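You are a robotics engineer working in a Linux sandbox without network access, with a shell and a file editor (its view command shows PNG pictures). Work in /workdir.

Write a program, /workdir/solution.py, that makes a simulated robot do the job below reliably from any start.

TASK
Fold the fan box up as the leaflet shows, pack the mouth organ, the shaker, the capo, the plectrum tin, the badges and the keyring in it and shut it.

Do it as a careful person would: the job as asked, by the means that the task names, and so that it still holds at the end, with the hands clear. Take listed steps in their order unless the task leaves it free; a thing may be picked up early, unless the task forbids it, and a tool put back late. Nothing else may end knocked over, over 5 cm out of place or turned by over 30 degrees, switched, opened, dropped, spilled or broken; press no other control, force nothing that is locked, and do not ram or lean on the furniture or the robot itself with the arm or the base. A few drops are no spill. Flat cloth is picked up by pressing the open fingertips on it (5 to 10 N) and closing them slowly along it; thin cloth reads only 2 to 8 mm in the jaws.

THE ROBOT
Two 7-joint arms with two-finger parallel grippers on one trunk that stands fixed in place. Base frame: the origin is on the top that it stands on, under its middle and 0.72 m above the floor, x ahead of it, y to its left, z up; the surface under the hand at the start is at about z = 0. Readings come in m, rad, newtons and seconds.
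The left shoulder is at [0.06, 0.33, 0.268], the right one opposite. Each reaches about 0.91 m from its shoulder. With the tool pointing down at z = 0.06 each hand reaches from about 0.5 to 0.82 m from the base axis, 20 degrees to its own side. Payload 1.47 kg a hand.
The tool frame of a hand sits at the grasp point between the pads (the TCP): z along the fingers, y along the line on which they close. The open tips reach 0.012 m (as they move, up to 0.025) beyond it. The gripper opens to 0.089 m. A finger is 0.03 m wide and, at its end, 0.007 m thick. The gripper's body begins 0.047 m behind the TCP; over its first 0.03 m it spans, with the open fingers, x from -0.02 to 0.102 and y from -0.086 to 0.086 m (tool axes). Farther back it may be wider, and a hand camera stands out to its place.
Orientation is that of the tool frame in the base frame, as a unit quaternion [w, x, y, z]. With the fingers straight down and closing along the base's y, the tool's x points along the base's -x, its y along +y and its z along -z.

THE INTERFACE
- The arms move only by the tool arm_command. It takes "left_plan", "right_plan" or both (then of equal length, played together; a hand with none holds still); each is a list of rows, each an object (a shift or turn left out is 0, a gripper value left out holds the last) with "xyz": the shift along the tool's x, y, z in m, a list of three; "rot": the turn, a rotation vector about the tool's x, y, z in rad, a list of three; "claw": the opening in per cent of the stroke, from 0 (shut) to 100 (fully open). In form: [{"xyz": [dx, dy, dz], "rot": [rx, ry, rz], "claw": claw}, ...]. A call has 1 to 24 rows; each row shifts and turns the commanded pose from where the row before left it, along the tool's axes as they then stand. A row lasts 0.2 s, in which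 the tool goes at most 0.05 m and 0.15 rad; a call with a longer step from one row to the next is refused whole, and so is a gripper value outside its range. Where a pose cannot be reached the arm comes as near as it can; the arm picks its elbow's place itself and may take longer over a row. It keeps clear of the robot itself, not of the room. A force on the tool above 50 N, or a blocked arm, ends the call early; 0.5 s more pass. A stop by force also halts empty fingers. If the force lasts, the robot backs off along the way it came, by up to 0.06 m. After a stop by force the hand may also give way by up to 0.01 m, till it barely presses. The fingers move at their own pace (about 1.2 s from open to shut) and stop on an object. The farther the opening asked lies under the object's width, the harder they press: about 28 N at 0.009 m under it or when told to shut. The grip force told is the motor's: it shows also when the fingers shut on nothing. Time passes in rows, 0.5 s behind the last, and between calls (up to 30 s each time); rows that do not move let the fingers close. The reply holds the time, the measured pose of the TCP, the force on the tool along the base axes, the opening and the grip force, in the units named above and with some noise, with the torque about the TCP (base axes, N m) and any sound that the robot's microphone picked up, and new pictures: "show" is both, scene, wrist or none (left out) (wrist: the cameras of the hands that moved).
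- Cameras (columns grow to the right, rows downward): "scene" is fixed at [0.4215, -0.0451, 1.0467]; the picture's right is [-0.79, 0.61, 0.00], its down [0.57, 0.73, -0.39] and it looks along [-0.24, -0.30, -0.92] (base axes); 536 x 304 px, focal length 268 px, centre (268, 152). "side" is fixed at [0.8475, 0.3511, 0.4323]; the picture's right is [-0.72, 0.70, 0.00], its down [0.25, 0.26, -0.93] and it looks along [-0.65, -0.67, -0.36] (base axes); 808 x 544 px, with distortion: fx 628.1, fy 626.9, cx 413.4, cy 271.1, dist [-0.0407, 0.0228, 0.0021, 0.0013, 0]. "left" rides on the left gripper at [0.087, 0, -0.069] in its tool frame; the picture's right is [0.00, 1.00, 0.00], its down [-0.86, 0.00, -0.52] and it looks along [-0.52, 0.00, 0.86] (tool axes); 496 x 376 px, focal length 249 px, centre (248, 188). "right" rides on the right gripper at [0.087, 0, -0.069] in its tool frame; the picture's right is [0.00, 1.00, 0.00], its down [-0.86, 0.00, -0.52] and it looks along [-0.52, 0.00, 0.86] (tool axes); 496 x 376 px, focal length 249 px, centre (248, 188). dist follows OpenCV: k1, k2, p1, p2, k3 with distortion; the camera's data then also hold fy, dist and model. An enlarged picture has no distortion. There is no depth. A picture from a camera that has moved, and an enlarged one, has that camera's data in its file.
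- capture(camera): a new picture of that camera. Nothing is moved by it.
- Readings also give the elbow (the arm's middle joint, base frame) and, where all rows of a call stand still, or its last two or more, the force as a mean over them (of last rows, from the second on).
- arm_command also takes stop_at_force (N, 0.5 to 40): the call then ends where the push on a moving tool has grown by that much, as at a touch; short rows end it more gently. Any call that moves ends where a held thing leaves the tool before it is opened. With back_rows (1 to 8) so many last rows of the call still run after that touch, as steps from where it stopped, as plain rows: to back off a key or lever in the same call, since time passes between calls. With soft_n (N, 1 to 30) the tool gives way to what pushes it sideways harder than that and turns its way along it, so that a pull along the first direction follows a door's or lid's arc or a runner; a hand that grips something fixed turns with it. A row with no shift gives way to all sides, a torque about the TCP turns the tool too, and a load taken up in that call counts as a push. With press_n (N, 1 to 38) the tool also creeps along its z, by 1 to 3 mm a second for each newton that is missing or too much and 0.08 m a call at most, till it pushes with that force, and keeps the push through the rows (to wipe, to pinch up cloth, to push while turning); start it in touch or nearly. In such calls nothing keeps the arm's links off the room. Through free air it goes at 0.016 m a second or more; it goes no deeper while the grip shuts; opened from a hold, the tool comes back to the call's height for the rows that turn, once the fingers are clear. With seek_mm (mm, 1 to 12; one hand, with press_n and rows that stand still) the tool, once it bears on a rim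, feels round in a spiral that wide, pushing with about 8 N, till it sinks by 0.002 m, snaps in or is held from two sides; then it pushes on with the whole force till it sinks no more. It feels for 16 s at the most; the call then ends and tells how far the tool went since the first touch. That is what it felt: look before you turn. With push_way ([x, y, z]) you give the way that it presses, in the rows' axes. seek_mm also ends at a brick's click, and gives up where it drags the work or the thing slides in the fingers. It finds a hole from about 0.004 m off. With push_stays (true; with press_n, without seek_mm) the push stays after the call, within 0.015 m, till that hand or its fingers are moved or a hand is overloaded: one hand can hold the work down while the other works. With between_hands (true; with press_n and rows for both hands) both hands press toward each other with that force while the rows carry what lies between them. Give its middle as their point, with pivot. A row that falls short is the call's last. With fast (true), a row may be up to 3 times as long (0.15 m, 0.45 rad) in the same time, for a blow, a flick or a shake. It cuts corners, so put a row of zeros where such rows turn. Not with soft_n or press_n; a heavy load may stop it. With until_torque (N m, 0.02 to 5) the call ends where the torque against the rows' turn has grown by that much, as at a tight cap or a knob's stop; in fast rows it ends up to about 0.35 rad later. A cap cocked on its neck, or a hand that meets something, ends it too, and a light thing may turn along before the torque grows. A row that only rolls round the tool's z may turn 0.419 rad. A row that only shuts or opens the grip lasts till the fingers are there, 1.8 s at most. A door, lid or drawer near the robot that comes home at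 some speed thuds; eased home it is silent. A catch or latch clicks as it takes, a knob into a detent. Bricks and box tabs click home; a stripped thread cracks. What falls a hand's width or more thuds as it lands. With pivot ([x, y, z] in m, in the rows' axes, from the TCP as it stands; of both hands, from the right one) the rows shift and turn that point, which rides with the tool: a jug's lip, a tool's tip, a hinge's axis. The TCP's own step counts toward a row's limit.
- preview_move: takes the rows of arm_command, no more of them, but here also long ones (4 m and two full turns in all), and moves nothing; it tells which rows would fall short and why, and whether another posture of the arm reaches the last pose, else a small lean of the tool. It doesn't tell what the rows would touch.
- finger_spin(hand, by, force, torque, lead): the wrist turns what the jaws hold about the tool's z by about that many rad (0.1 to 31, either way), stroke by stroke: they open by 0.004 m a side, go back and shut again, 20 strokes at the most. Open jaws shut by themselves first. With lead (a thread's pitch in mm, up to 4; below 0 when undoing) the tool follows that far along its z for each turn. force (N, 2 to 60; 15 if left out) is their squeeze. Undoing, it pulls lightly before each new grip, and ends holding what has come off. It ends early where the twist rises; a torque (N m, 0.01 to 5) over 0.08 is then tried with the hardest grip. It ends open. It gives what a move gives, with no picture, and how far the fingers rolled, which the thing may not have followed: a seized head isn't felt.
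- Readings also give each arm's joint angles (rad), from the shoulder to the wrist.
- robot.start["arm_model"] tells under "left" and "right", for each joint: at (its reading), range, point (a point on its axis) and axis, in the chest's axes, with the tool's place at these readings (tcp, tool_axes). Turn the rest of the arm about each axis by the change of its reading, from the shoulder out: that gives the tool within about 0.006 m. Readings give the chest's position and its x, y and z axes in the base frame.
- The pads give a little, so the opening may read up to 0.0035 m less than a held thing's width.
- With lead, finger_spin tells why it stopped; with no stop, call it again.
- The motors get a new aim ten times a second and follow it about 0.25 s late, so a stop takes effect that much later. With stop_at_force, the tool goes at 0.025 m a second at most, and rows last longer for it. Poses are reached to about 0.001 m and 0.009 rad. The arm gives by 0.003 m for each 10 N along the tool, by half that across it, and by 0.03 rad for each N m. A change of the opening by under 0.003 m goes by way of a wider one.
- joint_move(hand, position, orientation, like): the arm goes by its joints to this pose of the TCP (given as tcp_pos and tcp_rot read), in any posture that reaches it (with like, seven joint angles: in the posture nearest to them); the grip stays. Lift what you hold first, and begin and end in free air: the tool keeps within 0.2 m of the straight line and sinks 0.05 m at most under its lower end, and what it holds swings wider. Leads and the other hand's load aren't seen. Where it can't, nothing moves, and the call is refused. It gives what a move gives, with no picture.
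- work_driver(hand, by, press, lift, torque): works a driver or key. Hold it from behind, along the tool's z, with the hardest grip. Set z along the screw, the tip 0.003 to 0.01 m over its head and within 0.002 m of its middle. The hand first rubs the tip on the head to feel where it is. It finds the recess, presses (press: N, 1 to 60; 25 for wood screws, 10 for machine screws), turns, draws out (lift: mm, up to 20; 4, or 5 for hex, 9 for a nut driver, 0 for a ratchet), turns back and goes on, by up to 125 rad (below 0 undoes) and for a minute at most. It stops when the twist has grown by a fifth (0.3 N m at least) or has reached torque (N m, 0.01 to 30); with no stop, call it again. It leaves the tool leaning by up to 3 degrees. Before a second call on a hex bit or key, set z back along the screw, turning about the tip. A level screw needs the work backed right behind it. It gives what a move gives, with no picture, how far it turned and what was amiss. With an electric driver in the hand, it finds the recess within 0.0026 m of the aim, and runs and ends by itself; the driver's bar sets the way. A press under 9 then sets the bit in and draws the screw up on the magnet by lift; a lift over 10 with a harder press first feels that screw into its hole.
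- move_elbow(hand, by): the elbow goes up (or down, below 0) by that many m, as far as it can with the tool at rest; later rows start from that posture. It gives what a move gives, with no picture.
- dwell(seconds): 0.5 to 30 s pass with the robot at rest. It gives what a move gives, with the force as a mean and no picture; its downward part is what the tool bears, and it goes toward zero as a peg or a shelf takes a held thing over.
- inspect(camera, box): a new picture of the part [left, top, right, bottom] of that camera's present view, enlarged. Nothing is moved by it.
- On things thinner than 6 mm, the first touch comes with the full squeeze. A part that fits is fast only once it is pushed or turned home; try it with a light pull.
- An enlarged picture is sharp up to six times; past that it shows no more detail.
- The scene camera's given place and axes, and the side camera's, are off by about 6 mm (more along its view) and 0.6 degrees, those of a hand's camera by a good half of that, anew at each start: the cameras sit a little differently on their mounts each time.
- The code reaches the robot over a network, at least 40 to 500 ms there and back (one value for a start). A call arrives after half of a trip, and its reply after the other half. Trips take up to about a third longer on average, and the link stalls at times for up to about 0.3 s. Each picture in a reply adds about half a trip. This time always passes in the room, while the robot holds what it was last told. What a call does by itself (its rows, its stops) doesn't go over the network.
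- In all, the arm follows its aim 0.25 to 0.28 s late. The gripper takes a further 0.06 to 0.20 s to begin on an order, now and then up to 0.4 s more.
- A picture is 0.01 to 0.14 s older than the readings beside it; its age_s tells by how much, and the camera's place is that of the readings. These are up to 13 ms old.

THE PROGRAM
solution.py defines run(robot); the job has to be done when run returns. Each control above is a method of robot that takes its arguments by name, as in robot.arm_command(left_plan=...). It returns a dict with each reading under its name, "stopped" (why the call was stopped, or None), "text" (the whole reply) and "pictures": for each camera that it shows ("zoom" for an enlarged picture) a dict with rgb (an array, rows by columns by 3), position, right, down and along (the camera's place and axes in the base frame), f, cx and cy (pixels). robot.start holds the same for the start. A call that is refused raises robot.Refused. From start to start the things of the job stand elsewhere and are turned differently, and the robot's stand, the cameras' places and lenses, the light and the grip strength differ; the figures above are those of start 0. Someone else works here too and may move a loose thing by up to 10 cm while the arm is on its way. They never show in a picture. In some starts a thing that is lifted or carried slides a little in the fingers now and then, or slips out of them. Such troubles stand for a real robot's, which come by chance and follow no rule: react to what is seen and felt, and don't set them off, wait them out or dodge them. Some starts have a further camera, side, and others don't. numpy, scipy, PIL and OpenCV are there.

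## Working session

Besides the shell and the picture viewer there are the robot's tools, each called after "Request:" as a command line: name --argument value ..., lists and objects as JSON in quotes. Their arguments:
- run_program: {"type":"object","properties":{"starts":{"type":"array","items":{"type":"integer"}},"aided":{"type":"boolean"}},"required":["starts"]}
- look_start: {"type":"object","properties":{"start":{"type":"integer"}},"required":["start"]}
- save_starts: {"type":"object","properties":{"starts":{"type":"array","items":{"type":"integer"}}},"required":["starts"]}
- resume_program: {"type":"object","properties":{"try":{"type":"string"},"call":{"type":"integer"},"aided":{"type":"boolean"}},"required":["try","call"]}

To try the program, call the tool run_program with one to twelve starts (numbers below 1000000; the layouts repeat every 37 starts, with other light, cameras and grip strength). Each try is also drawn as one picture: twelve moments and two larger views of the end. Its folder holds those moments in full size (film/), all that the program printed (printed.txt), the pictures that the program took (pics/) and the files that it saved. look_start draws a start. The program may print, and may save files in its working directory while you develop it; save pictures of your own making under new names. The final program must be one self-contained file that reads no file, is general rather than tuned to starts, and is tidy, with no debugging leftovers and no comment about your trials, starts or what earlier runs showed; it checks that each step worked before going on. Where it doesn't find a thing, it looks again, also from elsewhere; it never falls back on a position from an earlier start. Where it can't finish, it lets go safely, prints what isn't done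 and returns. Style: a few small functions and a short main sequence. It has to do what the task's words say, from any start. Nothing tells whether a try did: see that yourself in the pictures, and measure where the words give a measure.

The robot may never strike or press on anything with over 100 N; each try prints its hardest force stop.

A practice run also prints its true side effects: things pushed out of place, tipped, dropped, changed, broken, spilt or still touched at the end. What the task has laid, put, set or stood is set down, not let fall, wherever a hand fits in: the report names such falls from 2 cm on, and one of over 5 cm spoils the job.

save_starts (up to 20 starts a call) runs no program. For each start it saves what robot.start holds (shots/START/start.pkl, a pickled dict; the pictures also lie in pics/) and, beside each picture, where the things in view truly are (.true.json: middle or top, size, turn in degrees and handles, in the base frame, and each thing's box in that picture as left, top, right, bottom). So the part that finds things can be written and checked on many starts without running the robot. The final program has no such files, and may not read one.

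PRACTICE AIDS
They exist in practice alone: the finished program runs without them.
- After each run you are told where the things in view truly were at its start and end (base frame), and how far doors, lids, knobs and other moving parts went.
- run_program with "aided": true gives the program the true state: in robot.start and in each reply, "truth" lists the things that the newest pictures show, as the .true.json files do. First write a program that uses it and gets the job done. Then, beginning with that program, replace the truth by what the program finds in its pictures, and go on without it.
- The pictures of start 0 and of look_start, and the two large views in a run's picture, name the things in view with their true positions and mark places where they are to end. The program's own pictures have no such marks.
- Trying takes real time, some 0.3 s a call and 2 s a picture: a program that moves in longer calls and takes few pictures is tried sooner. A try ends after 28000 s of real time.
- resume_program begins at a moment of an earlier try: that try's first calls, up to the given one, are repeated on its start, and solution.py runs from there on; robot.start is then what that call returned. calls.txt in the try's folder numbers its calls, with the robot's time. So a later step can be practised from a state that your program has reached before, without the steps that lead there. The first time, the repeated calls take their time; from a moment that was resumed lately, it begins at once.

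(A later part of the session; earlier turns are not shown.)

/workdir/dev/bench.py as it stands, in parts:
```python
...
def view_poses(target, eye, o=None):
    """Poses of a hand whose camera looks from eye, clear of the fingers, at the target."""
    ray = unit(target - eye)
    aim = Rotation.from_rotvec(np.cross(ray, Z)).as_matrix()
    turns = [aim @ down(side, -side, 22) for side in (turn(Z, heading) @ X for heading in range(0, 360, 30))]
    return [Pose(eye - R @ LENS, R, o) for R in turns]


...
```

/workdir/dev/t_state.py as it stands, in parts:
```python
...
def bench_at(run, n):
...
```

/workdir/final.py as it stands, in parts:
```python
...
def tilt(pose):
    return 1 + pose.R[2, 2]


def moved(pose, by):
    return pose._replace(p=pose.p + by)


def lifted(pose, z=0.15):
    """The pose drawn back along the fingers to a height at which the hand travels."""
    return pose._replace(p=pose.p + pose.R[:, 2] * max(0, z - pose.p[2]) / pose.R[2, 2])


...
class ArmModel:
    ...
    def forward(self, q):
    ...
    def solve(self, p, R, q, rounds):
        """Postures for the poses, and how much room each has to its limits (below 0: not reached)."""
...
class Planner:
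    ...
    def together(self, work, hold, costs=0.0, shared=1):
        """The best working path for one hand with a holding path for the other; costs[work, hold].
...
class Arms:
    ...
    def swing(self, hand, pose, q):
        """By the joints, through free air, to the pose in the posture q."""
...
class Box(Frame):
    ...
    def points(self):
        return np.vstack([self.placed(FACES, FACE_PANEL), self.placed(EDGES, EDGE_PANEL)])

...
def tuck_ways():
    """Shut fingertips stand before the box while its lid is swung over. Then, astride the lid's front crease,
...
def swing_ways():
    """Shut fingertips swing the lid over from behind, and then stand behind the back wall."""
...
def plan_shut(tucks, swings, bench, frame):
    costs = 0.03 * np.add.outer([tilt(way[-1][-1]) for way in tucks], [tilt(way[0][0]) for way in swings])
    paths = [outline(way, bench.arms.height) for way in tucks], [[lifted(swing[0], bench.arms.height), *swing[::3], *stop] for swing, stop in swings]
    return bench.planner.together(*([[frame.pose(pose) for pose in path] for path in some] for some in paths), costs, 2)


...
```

```bash
cd /workdir; awk '{n=substr($1,2)+0} n>=944&&n<=956' runs/080_start140/moves.txt | sed 's/  */ /g' | cut -c1-170; sed -n 950,954p runs/080_start140/calls.txt | cut -c1-500; cat dev/shut.py; sed -n '/^Plan = /,/^class Arms/p' dev/core.py
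```

```text
n945 t2119 joint l l p[0.2244 0.009 0.2283] F[-0.2 0. 0.2] o0.0496 | r p[ 0.2416 -0.4148 0.327 ] F[ 0.2 -0.3 0.2] o0.0497
n946 t2121 arm_c ['l1'] l p[0.2247 0.0089 0.2288] F[-0.01 -0.09 -0.33] o0.0000 | r p[ 0.2416 -0.4148 0.327 ] F[ 0.05 -0.06 -0.13] o0.0497
n948 t2122 arm_c ['l2'] l p[ 0.2177 -0.0164 0.1895] F[0.2 0. 0.5] o0.0000 | r p[ 0.2416 -0.4148 0.327 ] F[-0.1 -0.1 0. ] o0.0497
n949 t2130 arm_c ['l6'] l p[ 0.1939 -0.1027 0.0509] F[-0.7 0.8 0. ] o0.0000 | r p[ 0.2416 -0.4148 0.327 ] F[-0.1 -0.2 -0.1] o0.0497
n951 t2132 arm_c ['l5'] l p[ 0.2005 -0.1269 0.0513] F[ 0.8 -1.1 0.3] o0.0000 | r p[ 0.2416 -0.4148 0.327 ] F[-0.5 0.5 1.2] o0.0497
n952 t2135 arm_c ['l6'] l p[ 0.2306 -0.0152 0.23 ] F[-0.7 0.2 -0.3] o0.0000 | r p[ 0.2416 -0.4148 0.327 ] F[-0.3 0.6 0.6] o0.0497
n953 t2138 joint l l p[0.3299 0.4797 0.3601] F[ 0.2 -0.1 -0.2] o0.0000 | r p[ 0.2417 -0.4147 0.327 ] F[-0.1 0.3 -0.8] o0.0497
n954 t2139 joint r l p[0.3302 0.4791 0.3599] F[ 0.4 -0.4 -0.7] o0.0000 | r p[ 0.3299 -0.4796 0.3599] F[-0.4 0.4 0.3] o0.0497
n955 t2145 joint l l p[ 0.2905 -0.1925 0.3177] F[-0.1 0.3 0.4] o0.0000 | r p[ 0.3297 -0.4796 0.3597] F[0.1 0.3 0.5] o0.0497
n956 t2146 joint r l p[ 0.29 -0.1924 0.3176] F[0.1 0.3 0. ] o0.0000 | r p[ 0.2437 -0.4131 0.3283] F[-0.3 1. -0.5] o0.0497
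950 2129.9 s capture
951 2131.9 s arm_command
952 2135.2 s arm_command
953 2137.9 s joint_move
954 2139.4 s joint_move


# ---------------------------------------------------------------- shutting

def tuck_ways():
    """Shut fingertips stand before the box while its lid is swung over. Then, astride the lid's front crease,
    one fingertip lowers the lid while the other tucks the flap in."""
    def rear(wall, lid):
        return on_lid(wall, lid, 0, -0.018, CARD / 2)

    def astride(lid, flap):
        chord = rear(88, lid) - on_lid(88, lid, flap, 0.026, CARD / 2)
        return rear(88, lid), np.degrees(np.arctan2(chord[2], chord[1])), round(np.linalg.norm(chord), 4)

    def way(camera, slant):
        stop = against(np.array([0, -0.0915, 0.025]), Y, leaning(camera, slant, 30), -0.002)
        strokes = [[finger_at(point, 1, leaning(camera, slant, lean), o) for point, lean, o in stroke] for stroke in (take, tuck, home)]
        return [[moved(stop, -0.025 * Y), stop], [moved(stop, 0.18 * Z - 0.025 * Y), lifted(strokes[0][0], 0.21)]] + strokes
    take = [astride(lid, flap) for lid, flap in ((54, 62), (64, 55))]
    tuck = [astride(lid, flap) for lid, flap in ((66, 62), (69, 77), (72, 93), (74, 108), (78, 108), (81, 108))]
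    home = [(rear(89, lid), lean, 0.036) for lid, lean in ((82, 20), (85, 5), (91, 0))]
    return [way(camera, slant) for camera in (1, -1) for slant in (0, -15, 15)]


def swing_ways():
    """Shut fingertips swing the lid over from behind, and then stand behind the back wall."""
    steps = ((15, 0, 0.163), (28, 4, 0.163), (40, 7, 0.163), (52, 10, 0.158), (64, 12, 0.143), (76, 14, 0.125),
             (86, 18, 0.108), (88, 30, 0.105), (88, 45, 0.105), (88, 60, 0.105))
    turns = [turn(Y, slant) @ down(camera, Y, 35) for camera in (X, -X, Y) for slant in (0, -15, 15, -30, 30)]
    return [[[Pose(on_lid(wall, lid, 0, s - 0.1731, 0.011) - R[:, 2] * tip(0), R, 0) for wall, lid, s in steps],
             [against(np.array([0, 0.0925, 0.03]), -Y, R)]] for R in turns]


def plan_shut(tucks, swings, bench, frame):
    costs = 0.03 * np.add.outer([tilt(way[-1][-1]) for way in tucks], [tilt(way[0][0]) for way in swings])
    paths = [outline(way, bench.arms.height) for way in tucks], [[lifted(swing[0], bench.arms.height), *swing[::3], *stop] for swing, stop in swings]
    return bench.planner.together(*([[frame.pose(pose) for pose in path] for path in some] for some in paths), costs, 2)


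def shut(tucks, swings, bench):
    arms, back, (work, hold) = bench.arms, bench.box.R @ Y, plan_shut(tucks, swings, bench, bench.box)
    before, (up, over), take, tuck, home, swing, (stop,) = ([bench.box.pose(pose) for pose in stroke] for stroke in tucks[work.index] + swings[hold.index])
    bench.approach(work, before[0])
    arms.go(work.hand, before[1], step=0.006)
    bench.approach(hold, moved(swing[0], back * 0.03), other_holds=True)
    arms.go(hold.hand, swing, step=0.015)
    arms.go(work.hand, [before[0], up, over], rest=4)
    arms.go(work.hand, take, step=0.015)
    arms.go(hold.hand, [moved(swing[-1], 0.12 * back), moved(stop, back * 0.025)])
    arms.go(hold.hand, stop, step=0.006, rest=2)
    for pose in tuck + home:
        arms.go(work.hand, pose, step=0.008, rest=2)
        if np.linalg.norm(arms.force(work.hand)) > 20:
            raise Trouble('the lid jams')
    if arms.force(work.hand)[2] < 6:
        bench.pressed.add('lid')
    arms.rise(work.hand)
    arms.shift(hold.hand, back * 0.02, step=0.006)
Plan = namedtuple('Plan', 'hand index q room')
ANYWHERE = Plan(None, None, None, 1.0)
DETOURS = np.array(sorted(([a, b, 0, c, 0, 0, 0] for a in (0, -0.3, 0.3, -0.7, 0.7) for b in (0, -0.3, -0.7) for c in (0, -0.4, 0.4)),
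                          key=np.linalg.norm))


class Planner:
    """Chooses among ways of doing a move the one that leaves the arms most room."""

    def __init__(self, start):
        self.arms = {hand: ArmModel(start, hand) for hand in HANDS}
        self.things = np.zeros((0, 4))

    @staticmethod
    def worth(room):
        """The first millimetres of room count most; beyond a finger's width, more counts little."""
        return 3 * np.minimum(room, 0.012) + np.minimum(room, 0.035) + 0.02 * room

    def clearance(self, hand, q, o):
        """How far the arm in these postures stays from the robot's fixed parts, from things and from what may
        stand on the desk behind the robot; also its balls."""
        arm, n = self.arms[hand], len(HAND) + 1
        fixed, own = np.vstack([MAST, self.arms[other_hand(hand)].column(0.133), self.things]), arm.column(0.095)
        centres, radii = arm.balls(q, o)
        behind = (np.linalg.norm((centres[..., ::2] - (-0.12, 0.27)).clip(0), axis=2) - radii).min(1)
        gaps = gap(centres, radii, fixed[:, :3], fixed[:, 3]), gap(centres[:, :n], radii[:n], own[:, :3], own[:, 3]), behind
        return np.min(gaps, 0), centres, radii

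    def rate(self, hand, paths):
        """For equally long lists of poses: first postures, room, and the balls along each."""
        arm, count = self.arms[hand], len(paths[0])
        p, R, o = (np.array(v) for v in zip(*(pose for path in paths for pose in path)))
        first, _ = arm.solve(p[::count], R[::count], arm.natural(p[::count], R[::count]), 12)
        q, room = arm.solve(p, R, np.repeat(first, count, 0), 10)
        clear, centres, radii = self.clearance(hand, q, o)
        return first, np.minimum(room, clear).reshape(-1, count).min(1), centres.reshape(len(paths), count, -1, 3), radii

    def alone(self, paths, costs=0.0, hands=HANDS):
        best = []
        for hand in hands:
            q, room, _, _ = self.rate(hand, paths)
            score = self.worth(room) - costs
            best.append((score.max(), Plan(hand, score.argmax(), q[score.argmax()], room[score.argmax()])))
        return max(best, key=lambda b: b[0])[1]

    def together(self, work, hold, costs=0.0, shared=1):
        """The best working path for one hand with a holding path for the other; costs[work, hold].
        The holding hand is in the last shared poses of its path during the work. Stretched arms give way
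        under load, so a long reach counts as little room."""
        best, costs = [], costs + np.zeros((len(work), len(hold)))
        for hand in HANDS:
            (qw, room_w, balls_w, radii), (qh, room_h, balls_h, _) = self.rate(hand, work), self.rate(other_hand(hand), hold)
            reach_w, reach_h = (np.linalg.norm(balls[:, -1, 0, :2] - self.arms[h].foot[:2], axis=1)
                                for balls, h in ((balls_w, hand), (balls_h, other_hand(hand))))
            room = np.minimum.outer(np.minimum(room_w, 0.32 - reach_w / 2), np.minimum(room_h, 0.32 - reach_h / 2))
            for i in np.flatnonzero(room.max(1) > 0):
                j = (room[i] > 0) & (costs[i] < 1)
                between = gap(balls_h[j, -shared:], radii, balls_w[i], np.tile(radii, balls_w.shape[1]))
                room[i, j] = np.minimum(room[i, j], between.min(1))
            room[costs >= 1] = -1
            score = self.worth(room) - costs
            i, j = np.unravel_index(score.argmax(), score.shape)
            best.append((score[i, j], Plan(hand, i, qw[i], room[i, j]), Plan(other_hand(hand), j, qh[j], room[i, j])))
        return max(best, key=lambda b: b[0])[1:]


def other_hand(hand):
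    return HANDS[hand == 'left']


# ---------------------------------------------------------------- moving

class Arms:
```

```bash
cd /workdir; cat dev/t_state.py | head -30; ls runs/080_start140/*state.pkl | tail -14 | head -3; cat dev/mkresume.py; sed -n '/def natural/,/^Plan = /p' dev/core.py
```

```text
import pickle, glob, types, sys, time, os
exec(open('/workdir/dev/t_seq.py').read().split("if __name__")[0])
def bench_at(run, n):
    start = int(run.split('start')[1])
    st = pickle.load(open('/workdir/shots/%d/start.pkl' % (start if os.path.exists('/workdir/shots/%d' % start) else start % 37 if os.path.exists('/workdir/shots/%d' % (start % 37)) else 1), 'rb'))
    fs = sorted(glob.glob('/workdir/runs/%s/*_state.pkl' % run))
    desk = pickle.load(open(fs[0], 'rb'))['desk']
    s = pickle.load(open([f for f in fs if int(os.path.basename(f)[:4]) <= n][-1], 'rb'))
    bench = Bench(types.SimpleNamespace(start=st)); bench.desk = Desk.__new__(Desk); bench.desk.__dict__.update(desk); bench.desk.across = (X, Y)[np.ptp(DESK[:len(desk["top"])][desk["top"] > 0], axis=0)[:2].argmin()]
    bench.know(Box(*s['box'])); bench.truth = s['truth']; bench.state = s
    return bench
def draw(bench, name, frames=()):
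    d = bench.desk; im = np.zeros(d.top.shape + (3,), np.uint8); im[d.top > 0] = (120, 90, 50); im[d.taken > 0] = (90, 90, 160)
    im = cv2.resize(im, None, fx=3, fy=3, interpolation=cv2.INTER_NEAREST)
    def px(p): return tuple(int(v) for v in ((np.asarray(p) - DESK[0, 0])[[1, 0]] / CELL * 3))
    for p in bench.box.points(): cv2.circle(im, px(p), 1, (0, 200, 200), -1)
    for f in frames:
        for p in bench.box.at(f).points()[::2]: cv2.circle(im, px(p), 1, (255, 255, 0), -1)
    for a in bench.planner.arms.values(): cv2.circle(im, px(a.foot), 36, (255, 255, 255), 1)
    cv2.imwrite(name, im[::-1, ::-1, ::-1])
def pic_files(run):
    """my call number -> picture file"""
    caps = [int(l.split()[0]) for l in open('/workdir/runs/%s/calls.txt' % run) if l.strip().endswith('capture')]
    files = sorted((f for f in glob.glob('/workdir/runs/%s/pics/*.png' % run) if int(os.path.basename(f).split('_')[0]) > 0), key=lambda f: int(os.path.basename(f).split('_')[0]))
    assert len(caps) == len(files), (len(caps), len(files))
    return dict(zip(caps, files))
def view_of(run, n, bench):
    import re
    f = pic_files(run)[n]; hand = f.split('_')[-1][:-4]; j = json.load(open(f[:-4] + '.json'))
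    pic = {k: np.array(v) if isinstance(v, list) else v for k, v in j.items()}; pic['rgb'] = cv2.imread(f)[..., ::-1].copy()
runs/080_start140/0880_state.pkl
runs/080_start140/0899_state.pkl
runs/080_start140/0916_state.pkl
"""mkresume.py RUN CALL FIRST_STAGE [LAST_STAGE] [peek]: builds solution.py that goes on from that call of that run."""
import sys, glob, pickle, zlib, base64, subprocess, re, os
import numpy as np
run, call, first = sys.argv[1], int(sys.argv[2]), int(sys.argv[3]); last = int(sys.argv[4]) if len(sys.argv) > 4 else 99
extra = sys.argv[5:]
ns = {}; exec(open('/workdir/dev/aid.py').read().split('\n')[-2], ns)
def states(run):
    parent = '/workdir/runs/%s/parent.txt' % run
    fs = sorted(glob.glob('/workdir/runs/%s/*_state.pkl' % run))
    return fs
fs = states(run); desk = None
for f in fs[:2]:
    desk = desk or pickle.load(open(f, 'rb'))['desk']
st = pickle.load(open([f for f in fs if int(os.path.basename(f)[:4]) <= call][-1], 'rb'))
heard = ['click'] * sum(l.count('click') for l in open('/workdir/runs/%s/log.txt' % run) if 'heard' in l and int(re.search(r'n *(\d+)', l).group(1)) <= call)
desk = {k: (v.astype(np.float16).tolist() if 0 else v) for k, v in desk.items()}
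blob = dict(box=st['box'], lenses=st['lenses'], squared=st['squared'], places=st['places'], desk=desk, heard=st.get('heard', heard), model=ns['MODEL'])
open('/tmp/resume.py', 'w').write('''
import zlib as _z, base64 as _b
_S = _pickle.loads(_z.decompress(_b.b64decode(%r)))
def _restore(bench):
    bench.desk = Desk.__new__(Desk); bench.desk.__dict__.update(_S['desk'])
    for h, l in _S['lenses'].items(): bench.lenses[h] = Lens(*l)
    bench.pressed, bench.arms.heard = _S['squared'], _S['heard']
    for it in ITEMS:
        if it.name in _S['places']: bench.places[it] = Frame(*_S['places'][it.name])
    box = Box(*_S['box'])
    bench.know(box.folded(LOCKED) if box.rolled() else box)
    if not box['lid'] > 3 and not _S['places']: bench.look(stages()[0][0].choices or ())
Bench.survey = _restore
_stages = stages
stages = lambda: _stages()[%d:%d]
_run2 = run
def run(robot):
    _N[0] = %d
    if 'left_tcp_pos' not in robot.start: robot.start.update(robot.dwell(seconds=0.5)); _N[0] += 1
    robot.start['arm_model'] = _S['model']
    _run2(robot)
''' % (base64.b64encode(zlib.compress(pickle.dumps(blob), 9)).decode(), first, last + 1, call))
subprocess.run(['/workdir/build.sh', 'dev/trace.py', '/tmp/resume.py'] + extra)
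    def natural(self, p, R):
        """Elbow-up postures near the given poses, from which to solve."""
        wrist = p - 0.2 * R[:, :, 2] - self.foot
        q = np.tile([0, 0.2, 0, 2.0, 0, 0.9, 0], (len(p), 1))
        q[:, 0] = np.sign(self.axes[0, 2]) * np.arctan2(wrist[:, 1], wrist[:, 0])
        _, now, _, axes = self.forward(q)
        d = now.transpose(0, 2, 1) @ R
        q[:, 6] = np.arctan2(d[:, 1, 0] - d[:, 0, 1], d[:, 0, 0] + d[:, 1, 1]) * np.sign(axes[0, 6] @ now[0, :, 2])
        return np.clip(q, self.low, self.high)

    def solve(self, p, R, q, rounds):
        """Postures for the poses, and how much room each has to its limits (below 0: not reached)."""
        for _ in range(rounds):
            x, now, points, axes = self.forward(q)
            d = R @ now.transpose(0, 2, 1)
            w = (d - d.transpose(0, 2, 1))[:, [2, 0, 1], [1, 2, 0]]
            twice_sin = np.linalg.norm(w, axis=1) + 1e-12
            error = np.hstack([p - x, 0.3 * w * (np.arctan2(twice_sin, np.trace(d, 0, 1, 2) - 1) / twice_sin)[:, None]])
            size = np.linalg.norm(error, axis=1, keepdims=True)
            J = np.concatenate([np.cross(axes, x[:, None] - points), 0.3 * axes], 2)
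            JJ = J.transpose(0, 2, 1) @ J
            step = J @ np.linalg.solve(JJ + 1e-4 * np.eye(6), (error * np.minimum(1, 0.15 / (size + 1e-9)))[..., None])
            q = np.clip(q + step[..., 0], self.low, self.high)
        to_limit = np.minimum(q - self.low, self.high - q).min(1)
        room = np.minimum(0.2 * (to_limit - 0.04), np.sqrt(np.linalg.eigvalsh(JJ)[:, 0].clip(0)) - 0.025)
        return q, np.where(size[:, 0] < 0.001, room, -0.02 - size[:, 0])

    def balls(self, q, o):
        """Centres and radii; those of the hand come first."""
        x, R, points, _ = self.forward(q)
        local = np.tile(HAND[:, :3], (len(q), 1, 1))
        local[:, :4, 1] += np.outer(o, [0.5, -0.5, 0.37, -0.37])
        shoulder, elbow, wrist = points[:, 1], points[:, 3], points[:, 5]
        arm = [wrist + (elbow - wrist) * t for t in (0, 0.25, 0.5, 0.75, 1)]
        arm += [elbow + (shoulder - elbow) * t for t in (0.33, 0.67)]
        centres = np.concatenate([x[:, None] + local @ R.transpose(0, 2, 1), np.stack(arm, 1)], 1)
        return centres, np.r_[HAND[:, 3], 0.07, 0.065, 0.06, 0.07, 0.085, 0.08, 0.08]

    def column(self, shoulder):
        return np.array([[*self.foot[:2], z, r] for z, r in ((0.02, 0.065), (0.08, 0.06), (0.14, 0.06), (0.2, 0.07), (0.27, shoulder))])


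HAND = np.array([[0, 0.005, 0, 0.018], [0, -0.005, 0, 0.018], [0, 0.03, -0.05, 0.025], [0, -0.03, -0.05, 0.025],
                 [0, 0.022, -0.08, 0.035], [0, -0.022, -0.08, 0.035], [0.087, 0, -0.069, 0.026], [-0.045, 0, -0.1, 0.026],
                 [0, 0, -0.125, 0.048], [0, 0, -0.17, 0.047], [0, 0, -0.215, 0.048], [0, 0, -0.26, 0.052]])
MAST = np.array([[0, 0, 0.03, 0.06], [0, 0, 0.08, 0.055], [0.05, 0, 0.11, 0.035]]
                + [[0.03 - 0.2 * (z - 0.12), 0, z, 0.028] for z in np.arange(0.15, 0.8, 0.04)])


def gap(centres, radii, others, other_radii):
    """The least distance between the others and each set of balls (the last axis but one of centres)."""
    d = (cdist(centres.reshape(-1, 3), others.reshape(-1, 3)) - other_radii).min(1)
    return (d.reshape(centres.shape[:-1]) - radii).min(-1)


Plan = namedtuple('Plan', 'hand index q room')
```

```bash
cd /workdir; sed -i "s|    desk = pickle.load(open(fs\[0\], 'rb'))\['desk'\]|    desk = [d for f in fs if int(os.path.basename(f)[:4]) <= n for d in [pickle.load(open(f, 'rb'))['desk']] if d][-1]|" dev/t_state.py
cat > /tmp/t16.py <<'EOF'
exec(open('/workdir/dev/t_state.py').read())
np.set_printoptions(precision=3,suppress=True)
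b=bench_at('080_start140',944); tucks,swings=tuck_ways(),swing_ways()
work,hold=plan_shut(tucks,swings,b,b.box); print(work,hold,b.arms.height)
before,(up,over),take,tuck,home,swing,(stop,)=([b.box.pose(p) for p in s] for s in tucks[work.index]+swings[hold.index])
pose=lifted(moved(swing[0],b.box.R@Y*0.03),b.arms.height); arm=b.planner.arms['right']
q,room=arm.solve(pose.p[None],pose.R[None],hold.q[None],4); print(pose,q,room,arm.low,arm.high)
# posture of the view
self=b
middle = self.box.points().mean(0) * [1, 1, 0]
above = np.array([max(middle[0], 0.2), middle[1], self.arms.height + 0.18])
sides = [[pose for d in (0, 0.08) for pose in view_poses(middle, above + [d, y, 0])] for y in (0.14, -0.14)]
costs = [np.array([0.01 * abs(pose.R[:, 1] @ self.box.R[:, 0]) + 0.02 * tilt(pose) for pose in poses]) for poses in sides]
plans = self.planner.together(*map(alone, sides), np.add.outer(*costs)); print(plans)
q0=[p for p in plans if p.hand=='right'][0].q
P=arm.forward(np.linspace(q0,q[0],11))[0]; print(np.c_[P,np.linalg.norm(P-np.linspace(P[0],P[-1],11),axis=1)])
EOF
OMP_NUM_THREADS=1 python3 -u /tmp/t16.py; grep -l "was refused" runs/0[5-8]*/log.txt
```

```text
Plan(hand='left', index=np.int64(4), q=array([ 0.882, -0.622,  0.002,  2.733,  0.679,  0.789,  0.616]), room=np.float64(0.01360517228633203)) Plan(hand='right', index=np.int64(13), q=array([-0.72 ,  0.871, -0.001,  0.806, -0.001,  2.247,  0.787]), room=np.float64(0.01360517228633203)) 0.22864121324850478
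Pose(p=array([ 0.433, -0.681,  0.229]), R=array([[-0.091, -0.843, -0.53 ],
       [-0.863, -0.199,  0.464],
       [-0.497,  0.5  , -0.709]]), o=0) [[-0.741  1.24  -0.016  0.14  -0.017  2.532  0.744]] [-0.03] [-3.054 -2.025 -3.054 -0.052 -3.054 -1.658 -3.054] [3.054 2.059 3.054 3.159 3.054 3.107 3.054]
(Plan(hand='left', index=np.int64(6), q=array([ 0.902,  0.261,  0.073,  1.538,  0.492,  1.336, -2.347]), room=np.float64(0.05590825098779367)), Plan(hand='right', index=np.int64(12), q=array([-0.805, -0.962, -0.042,  2.509,  0.327,  1.677, -0.745]), room=np.float64(0.05590825098779367)))
[[ 0.244 -0.413  0.328  0.   ]
 [ 0.26  -0.442  0.368  0.05 ]
 [ 0.282 -0.476  0.397  0.091]
 [ 0.307 -0.512  0.415  0.12 ]
 [ 0.334 -0.549  0.419  0.138]
 [ 0.361 -0.584  0.411  0.144]
 [ 0.386 -0.616  0.391  0.138]
 [ 0.406 -0.642  0.361  0.121]
 [ 0.42  -0.66   0.321  0.092]
 [ 0.426 -0.671  0.275  0.051]
 [ 0.424 -0.672  0.225  0.   ]]
runs/061_start11/log.txt
runs/069_start20/log.txt
runs/074_start22/log.txt
runs/080_start140/log.txt
```

```bash
cd /workdir; grep -B3 "was refused" runs/074_start22/log.txt runs/069_start20/log.txt | cut -c1-150 | head -16; awk '{n=substr($0,8,4)+0} n>=690&&n<=812' runs/080_start48/log.txt | cut -c1-150 | grep -v check; grep STAGE runs/080_start48/log.txt | tail -9 | cut -c1-60; cat dev/pack.py
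```

```text
runs/074_start22/log.txt-t  93 n 47     check 10 0.85
runs/074_start22/log.txt-t 101 n 51     edge 0.005 [17.74  2.81  0.13]
runs/074_start22/log.txt-t 131 n 69     route right 2
runs/074_start22/log.txt:t 131 n 69 TROUBLE joint_move was refused (it found no way there; nothing moved)
--
runs/069_start20/log.txt-t2236 n1012     item keyring 0.95 (0.1760, 0.6440, 63.0)  
runs/069_start20/log.txt-t2236 n1012   station ['plectrum tin', 'badges', 'keyring'] 0.005 (0.2200, 0.1200, 175.1) real 3295
runs/069_start20/log.txt-t2236 n1012   station ['plectrum tin'] 0.018 (0.1800, 0.0400, 165.1) real 3371
runs/069_start20/log.txt:t2269 n1014 TROUBLE joint_move was refused (it found no way there; nothing moved)
--
runs/069_start20/log.txt-t2284 n1021     item keyring 0.95 (0.1760, 0.6440, 63.0)  
runs/069_start20/log.txt-t2284 n1021   station ['plectrum tin', 'badges', 'keyring'] 0.005 (0.2200, 0.1200, 175.2) real 3460
runs/069_start20/log.txt-t2284 n1021   station ['plectrum tin'] 0.018 (0.2000, 0.0400, 175.2) real 3538
runs/069_start20/log.txt:t2317 n1023 TROUBLE joint_move was refused (it found no way there; nothing moved)
--
runs/069_start20/log.txt-t2335 n1030     item keyring 0.95 (0.1760, 0.6440, 63.0)  
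t1350 n690     item keyring 0.94 (0.3410, -0.4325, 0.0)  
t1350 n690   take keyring right 0 room 0.052
t1358 n694     item keyring 0.84 (0.3410, -0.4325, 0.0)  
t1371 n700     over 0.82
t1375 n701     set down True -0.0020
t1379 n704   box (0.3392, -0.0025, -0.6) agree 0.93  fw=90 rim=85 iw=95 bw=30 lid=12 flap=42 rs=90 rfe=90 rbe=86 rw=100 ls=90 lfe=90 lbe=89 lw=106
t1379 n704     item keyring 0.89 (0.2836, -0.0524, 90.0)  
t1379 n704     item capo 0.42 (0.3327, 0.0421, 90.0)  
t1379 n704     item mouth organ 0.58 (0.2795, 0.0082, 90.0)  
t1379 n704     item shaker 0.84 (0.3398, -0.0350, 93.0)  
t1379 n704     item plectrum tin 0.94 (0.3892, -0.0416, 90.0)  
t1379 n704     item badges 0.82 (0.3911, 0.0344, 0.0)  
t1379 n704 STAGE ['mouth organ', 'shaker', 'capo', 'plectrum tin', 'badges', 'keyring'] real 1329
t1386 n707     item capo 0.76 (0.3332, 0.0410, 90.0)  
t1386 n707   take mouth organ right 36 room 0.054
t1392 n711     item mouth organ 0.88 (0.2795, 0.0247, 90.0)  
t1404 n717     over 0.80
t1407 n718       stopped ['right_plan'] stopped in row 2 (right hand): the force on the tool changed by as much as was asked; the commanded pose now l
t1407 n718     set down False 0.0481
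t1410 n719     over 0.80
t1414 n720       stopped ['right_plan'] stopped in row 3 (right hand): the force on the tool changed by as much as was asked; the commanded pose now l
t1414 n720     set down True 0.0023
t1414 n720 TROUBLE the slot for the mouth organ is not free
t1426 n727   box (0.3355, -0.0031, -0.5) agree 0.94  fw=90 rim=85 iw=95 bw=29 lid=11 flap=43 rs=90 rfe=90 rbe=87 rw=100 ls=90 lfe=90 lbe=87 lw=105
t1426 n727     route left 2
t1426 n727     route left 2
t1433 n731     item mouth organ 0.86 (0.2744, 0.0241, 90.0)  
t1433 n731     item mouth organ 0.74 (0.2744, 0.0241, 90.0)  
t1433 n731     item shaker 0.88 (0.3359, -0.0359, 93.0)  
t1433 n731     item capo 0.68 (0.3299, 0.0391, 87.0)  
t1433 n731     item plectrum tin 0.86 (0.3869, -0.0434, 90.0)  
t1433 n731     item badges 0.77 (0.3869, 0.0331, 0.0)  
t1433 n731     item keyring 0.83 (0.2804, -0.0539, 90.0)  
t1433 n731   take mouth organ right 36 room 0.058
t1449 n737     item mouth organ 0.86 (0.2744, 0.0256, 90.0)  
t1449 n737     item mouth organ 0.55 (0.2744, 0.0181, 90.0)  
t1454 n740       stopped ['right_plan'] stopped in row 2 (right hand): the force on the tool changed by as much as was asked; the commanded pose now l
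t1457 n742 TROUBLE the fingers missed the mouth organ
t1468 n748   box (0.3362, -0.0030, -0.4) agree 0.95  fw=90 rim=85 iw=95 bw=28 lid=11 flap=43 rs=90 rfe=90 rbe=87 rw=100 ls=90 lfe=90 lbe=86 lw=105
t1468 n748     route left 2
t1468 n748     route left 2
t1474 n751     item mouth organ 0.86 (0.2744, 0.0241, 90.0)  
t1474 n751     item mouth organ 0.75 (0.2744, 0.0241, 90.0)  
t1474 n751     item shaker 0.86 (0.3359, -0.0359, 93.0)  
t1474 n751     item capo 0.69 (0.3299, 0.0391, 90.0)  
t1474 n751     item plectrum tin 0.88 (0.3869, -0.0434, 90.0)  
t1474 n751     item badges 0.83 (0.3869, 0.0331, 0.0)  
t1474 n751     item keyring 0.89 (0.2804, -0.0554, 90.0)  
t1474 n751   take mouth organ left 18 room 0.044
t1491 n756     item mouth organ 0.88 (0.2729, 0.0241, 90.0)  
t1491 n756     item mouth organ 0.56 (0.2744, 0.0286, 90.0)  
t1497 n759       stopped ['left_plan'] stopped in row 2 (left hand): the force on the tool changed by as much as was asked; the commanded pose now lie
t1499 n761 TROUBLE the fingers missed the mouth organ
t1510 n767   box (0.3361, -0.0032, -0.4) agree 0.94  fw=90 rim=85 iw=95 bw=29 lid=10 flap=44 rs=90 rfe=90 rbe=87 rw=100 ls=90 lfe=90 lbe=87 lw=106
t1510 n767     route left 2
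t1510 n767     route left 2
t1518 n771     item mouth organ 0.86 (0.2744, 0.0241, 90.0)  
t1518 n771     item mouth organ 0.75 (0.2744, 0.0241, 90.0)  
t1518 n771     item shaker 0.86 (0.3359, -0.0359, 93.0)  
t1518 n771     item capo 0.69 (0.3299, 0.0391, 87.0)  
t1518 n771     item plectrum tin 0.87 (0.3869, -0.0434, 90.0)  
t1518 n771     item badges 0.81 (0.3869, 0.0331, 0.0)  
t1518 n771     item keyring 0.90 (0.2819, -0.0539, 90.0)  
t1518 n771   take mouth organ left 18 room 0.044
t1534 n776     item mouth organ 0.85 (0.2729, 0.0241, 90.0)  
t1534 n776     item mouth organ 0.59 (0.2744, 0.0286, 90.0)  
t1540 n779       stopped ['left_plan'] stopped in row 2 (left hand): the force on the tool changed by as much as was asked; the commanded pose now lie
t1542 n781 TROUBLE the fingers missed the mouth organ
t1553 n787   box (0.3360, -0.0032, -0.4) agree 0.94  fw=90 rim=85 iw=95 bw=29 lid=9 flap=44 rs=90 rfe=90 rbe=87 rw=100 ls=90 lfe=90 lbe=87 lw=106
t1553 n787     route left 2
t1553 n787     route left 2
t1561 n791     item mouth organ 0.86 (0.2744, 0.0241, 90.0)  
t1561 n791     item mouth organ 0.76 (0.2744, 0.0241, 90.0)  
t1561 n791     item shaker 0.87 (0.3359, -0.0359, 93.0)  
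t1561 n791     item capo 0.69 (0.3299, 0.0406, 87.0)  
t1561 n791     item plectrum tin 0.88 (0.3869, -0.0434, 90.0)  
t1561 n791     item badges 0.81 (0.3869, 0.0331, 0.0)  
t1561 n791     item keyring 0.89 (0.2819, -0.0554, 90.0)  
t1561 n791   take mouth organ left 108 room 0.068
t1573 n796     item mouth organ 0.89 (0.2744, 0.0241, 90.0)  
t1573 n796     item mouth organ 0.62 (0.2744, 0.0106, 90.0)  
t1580 n799       stopped ['left_plan'] stopped in row 2 (left hand): the force on the tool changed by as much as was asked; the commanded pose now lie
t1586 n803     over 0.66
t1590 n804       stopped ['left_plan'] stopped in row 3 (left hand): the force on the tool changed by as much as was asked; the commanded pose now lie
t1590 n804     set down True 0.0061
t1594 n807   box (0.3348, -0.0046, -0.6) agree 0.88  fw=90 rim=85 iw=95 bw=29 lid=9 flap=44 rs=90 rfe=90 rbe=87 rw=100 ls=90 lfe=90 lbe=87 lw=106
t1594 n807     item keyring 0.90 (0.2793, -0.0531, 90.0)  
t1594 n807     item capo 0.77 (0.3298, 0.0399, 90.0)  
t1594 n807     item mouth organ 0.87 (0.2781, 0.0269, 90.0)  
t1594 n807     item shaker 0.86 (0.3355, -0.0371, 93.0)  
t1594 n807     item plectrum tin 0.90 (0.3849, -0.0437, 90.0)  
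t1594 n807     item badges 0.91 (0.3867, 0.0339, 0.0)  
t1594 n807 STAGE ['lid'] real 1540
t1126 n597 STAGE ['mouth organ'] real 1076
t1176 n616 STAGE ['shaker'] real 1137
t1216 n633 STAGE ['capo'] real 1179
t1255 n651 STAGE ['plectrum tin'] real 1208
t1299 n669 STAGE ['badges'] real 1243
t1342 n687 STAGE ['keyring'] real 1286
t1379 n704 STAGE ['mouth organ', 'shaker', 'capo', 'plectrum
t1594 n807 STAGE ['lid'] real 1540
t1671 n842 STAGE ['leaflet in its place'] real 1609


# ---------------------------------------------------------------- packing

CLEARLY, FAINTLY = 0.62, 0.4


def in_box(bench, point):
    return (abs(bench.box.local(point)[:2]) < 0.095).all()


def bottom_at(bench, point):
    """The height of what a thing at this point lies on."""
    on_card = cdist([point[:2]], bench.box.points()[:, :2]).min() < 0.012
    return BOARD[2] if bench.desk.depth(bench.desk.board, point) > 0 else CARD * on_card


def spot(bench, view, item, near, reach, least):
    """Notes where the view shows the item, if it fits at least so well; returns the score and the place.
    An item that has not been set down in the box may have fallen on top of the others."""
    bottoms = [bottom_at(bench, near)] + [0.021] * bool(in_box(bench, near) and bench.laid and item not in bench.laid)
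    score, place = max((find_item(view, bench.desk, item, near, reach, bottom) for bottom in bottoms), key=lambda sighting: sighting[0])
    if score > least:
        bench.places[item] = place
    return score, place


def seek(bench, item):
    """Looks for the item where it was let go, on the board, in the box and round them till it is seen clearly; else takes the best sighting."""
    board, box, sightings = bench.desk.middle_of_board, bench.box.c, []
    last = bench.let_go.get(item, board)
    likely = [box if item in bench.laid else last, board, box, (board + box) / 2, (board + last) / 2]
    for target in likely + [board + 0.1 * X, board - 0.1 * Y, board + 0.1 * Y, bench.box.point(0.2 * Y), last + 0.1 * X]:
        view = bench.view_from_above(target, bench.arms.height + 0.08)
        sightings.append({one: spot(bench, view, one, target, 0.2, CLEARLY) for one in ITEMS if one not in bench.places}[item])
        if item in bench.places:
            break
    score, place = max(sightings, key=lambda sighting: sighting[0])
    if score < FAINTLY:
        raise Trouble('the %s is not to be seen' % item.name)
    bench.places[item] = place
    return place


def slot_of(item, frame, flip=0):
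    return Frame(*frame.point([*item.slot[:2], 0])[:2], frame.yaw + item.slot[2] + flip)


def is_packed(bench, item):
    """Whether the item has been set down and lies in its slot, out of the way of the lid's wings and flap."""
    place = bench.places.get(item) or seek(bench, item)
    middle = bench.box.local(place.c)[:2]
    extent = abs(turn(Z, place.yaw - bench.box.yaw)[:2, :2]) @ (np.array(item.size[:2]) / 2 - item.corner) + item.corner
    return item in bench.laid and np.linalg.norm(middle - item.slot[:2]) < 0.014 and (abs(middle - (0, 0.004)) + extent < (0.081, 0.086)).all()


def aloft(pose, more=0.0):
    """The pose straight above, at the height at which an item is carried over the walls."""
    return Pose(np.r_[pose.p[:2], 0.105 + more], pose.R, pose.o)


def fits_in(pose, upright):
    """Whether the hand, with its fingers, gets to the pose and away again without touching this upright card."""
    fingers = [(x, y * (pose.o / 2 + 0.006), tip(pose.o) - z) for x in (-0.01, 0.01) for y in (-1, 1) for z in np.arange(0.005, 0.06, 0.01)]
    return (gap(pose.p + np.array(fingers) @ pose.R.T, 0.007, upright, 0.002) > 0
            and all(clears(one, upright) for one in (pose, aloft(pose), lifted(pose, 0.09), lifted(pose, 0.15))))


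def opened(bench, take):
    return take._replace(o=min(take.o + (0.01 if in_box(bench, take.p) else 0.018), OPEN))


def item_grips(item, far):
    """For each way of holding the item: the grip, upright and leaning to both sides, and the item with the slot it goes to.
    An item that lies far off may be taken by its ends; it is then set down beside its slot, to be taken anew."""
    length, width, _ = item.size
    spans = [(shift * (length - 0.02), 0, width, item) for shift in ((0, -0.35, 0.35) if length > width else (0,))]
    spans += [(0, 90, length, item._replace(slot=(0.05, 0, 90)))] * bool(far and width < length < 0.076)
    return [([Frame(0, 0, across).pose(tips_at(np.array([shift, 0, 0.004]), leaning(camera, slant, lean), span)) for lean in (0, -10, 10)], shift, goal)
            for shift, across, span, goal in spans for camera in (1, -1) for slant in (0, -12, 12, -22, 22, -32, 32) + (-42, 42) * bool(far)]


def pack_ways(bench, item, frame):
    """Pairs of poses at which the item is taken and set down, and what speaks against each."""
    place, ways, costs = bench.places[item], [], []
    upright, bottom = frame.point(bench.box.local([p for p in bench.box.points() if p[2] > 0.01])), bottom_at(bench, place.c)
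    if in_box(bench, place.c):
        place = Frame(*frame.point(bench.box.local(place.c))[:2], place.yaw + frame.yaw - bench.box.yaw)
    for grips, shift, goal in item_grips(item, min(np.linalg.norm(place.c - arm.foot) for arm in bench.planner.arms.values()) > 0.74):
        puts = [slot_of(goal, frame, flip).pose(moved(grips[0], CARD * Z)) for flip in (0, 180) if grips[0].R[2, 0] > -0.45]
        blocked = [not fits_in(put, upright) for put in puts]
        for turned, grip in product((0, 45, 90, 135) if item.size[0] == item.size[1] else (0,), grips):
            take = Frame(*place.c[:2], place.yaw + turned).pose(moved(grip, bottom * Z))
            cost = 0.08 * tilt(grips[0]) + 0.5 * abs(shift) + 0.1 * abs(grip.R[2, 1]) + 0.04 * (goal != item) + bench.doubt(take)
            ways += [(take, put) for put in puts]
            costs += list(np.add(blocked, cost + 0.1 * (not fits_in(opened(bench, take), upright))))
    return ways, np.array(costs)


def carry_arc(bench, hand, postures, o):
    """Poses on the way through the postures: higher where the item tilts, and drawn toward the arm's foot
    till a slipping item would land on the desk."""
    arm, arcs = bench.planner.arms[hand], []
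    p, R = arm.forward(postures)[:2]
    dips, bow = 0.09 * np.linalg.norm(R[:, 2] - R[0, 2], axis=1), sin(np.linspace(0, 180, len(p)))[:, None]
    for pull in (0, 0.15, 0.3, 0.45):
        arc = [aloft(Pose(point, turned, None), dip) for point, turned, dip in zip(p + pull * bow * (arm.foot - p), R, dips)]
        q, room = arm.solve(np.array([pose.p for pose in arc]), R, postures, 8)
        if not pull or np.minimum(room, bench.planner.clearance(hand, q, np.full(len(q), o))[0])[1:-1].min() > ROOM:
            arcs.append((bench.desk.depth(bench.desk.top, [pose.p for pose in arc]).clip(0, 0.06).mean() - 0.005 * pull, arc[1:-1]))
    return max(arcs, key=lambda a: a[0])[1]


def plan_pack(item, bench, frame):
    """The plan for taking the item, and the arc on which it is carried to the box."""
    if item not in bench.places:
        return ANYWHERE, None
    planner, (ways, costs), best = bench.planner, pack_ways(bench, item, frame), []
    things, lid = planner.things, [[*frame.point(p), 0.01] for p in bench.box.local(bench.box.points()[::3]) if p[2] > 0.06]
    planner.things, o = np.vstack([bench.desk.sheet_balls, *lid]), item.size[1] + 0.016
    paths = [[[one._replace(o=one.o + 0.016) for one in (aloft(pose), pose, lifted(pose, bench.arms.height))] for pose in poses] for poses in zip(*ways)]
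    for hand in HANDS:
        (first, taking, *_), (last, putting, *_) = (planner.rate(hand, some) for some in paths)
        postures = np.linspace(first, last, 11)
        carrying = planner.clearance(hand, postures.reshape(-1, 7), np.full(postures.size // 7, o))[0].reshape(11, -1).min(0)
        room = np.min([taking, putting, carrying], 0) - (costs >= 1)
        score = planner.worth(room) - costs - 0.001 * abs(last - first)[:, 6]
        best.append((score.max(), Plan(hand, score.argmax(), first[score.argmax()], room[score.argmax()]), postures[:, score.argmax()]))
    _, plan, postures = max(best, key=lambda b: b[0])
    arc, planner.things = carry_arc(bench, plan.hand, postures, o), things
    return plan, arc


def make_sure(bench, item, hand, take):
    """Corrects the grip by a look from close above; only a little along the view, where the item's end may pass for more of its top."""
    before, along = bench.places[item], unit(take.R[:, 0] * [1, 1, 0])
    score, place = spot(bench, bench.picture(hand), item, before.c, 0.05, 1)
    if score < FAINTLY or np.linalg.norm(place.c - before.c) > 0.024:
        raise Trouble('the %s has been moved' % item.name)
    off = (place.c - before.c) @ along
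    middle = place.c - along * (off - np.clip(off, -0.003, 0.003))
    return Frame(*middle[:2], (place.yaw - before.yaw + 90) % 180 - 90).pose(moved(take, -before.c))


def take_up(bench, item, plan):
    """Grips the item; returns the poses at which it is taken and is to be set down."""
    arms, hand, (take, put) = bench.arms, plan.hand, pack_ways(bench, item, bench.box)[0][plan.index]
    arms.park(other_hand(hand))
    bench.tried.append(take)
    arms.over(plan, take._replace(o=OPEN))
    arms.go(hand, lifted(take)._replace(o=None))
    take = make_sure(bench, item, hand, take)
    astride = opened(bench, take)
    bench.laid.discard(item)
    arms.grip(hand, astride.o)
    arms.go(hand, lifted(astride, take.p[2] + (0.06 if in_box(bench, take.p) else 0.03)))
    if arms.move(hand, astride, stop_at_force=6):
        arms.shift(hand, 0.002 * Z)
    if arms.aim[hand].p[2] > take.p[2] + 0.024 or abs(arms.grip(hand, 0) - take.o) > 0.007:
        arms.grip(hand, astride.o)
        raise Trouble('the fingers missed the %s' % item.name)
    return take, put


def set_down(arms, hand, pose):
    """Lowers the held item till it bears on something; tells whether that is at the pose's height."""
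    why = arms.move(hand, moved(pose, -0.002 * Z), carrying=True, stop_at_force=4)
    if 'left the tool' in (why or '') or arms.pose(hand).o < 0.012:
        raise Trouble('an item has slipped from the %s hand' % hand)
    return arms.pose(hand).p[2] < pose.p[2] + 0.012


def pack(item, bench):
    """Carries the item to its slot; if the box has been moved or the slot is taken, it is brought back."""
    arms, (plan, arc) = bench.arms, plan_pack(item, bench, bench.box)
    hand, (take, put) = plan.hand, (pose._replace(o=None) for pose in take_up(bench, item, plan))
    way = [aloft(take), *arc, aloft(put)]
    try:
        arms.go(hand, way, carrying=True)
        if agreement([bench.picture(hand)], bench.box, 8) < 0.42 or not set_down(arms, hand, put):
            arms.go(hand, way[::-1], carrying=True)
            set_down(arms, hand, take)
            raise Trouble('the slot for the %s is not free' % item.name)
    finally:
        bench.let_go[item] = arms.pose(hand).p * [1, 1, 0]
        arms.grip(hand, max(arms.pose(hand).o, item.size[1] - 0.002) + 0.008)
    bench.laid.add(item)
    arms.rise(hand)
    view = bench.picture(hand)
    box = fit([view], bench.box, reaches=(8, 4, 2))
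    if agreement([view], box) < 0.6:
        raise Trouble('the box has been moved')
    bench.know(box)
    bench.places = {}
    for one in bench.laid:
        spot(bench, view, one, slot_of(one, box).c, 0.02, 0.5)
```

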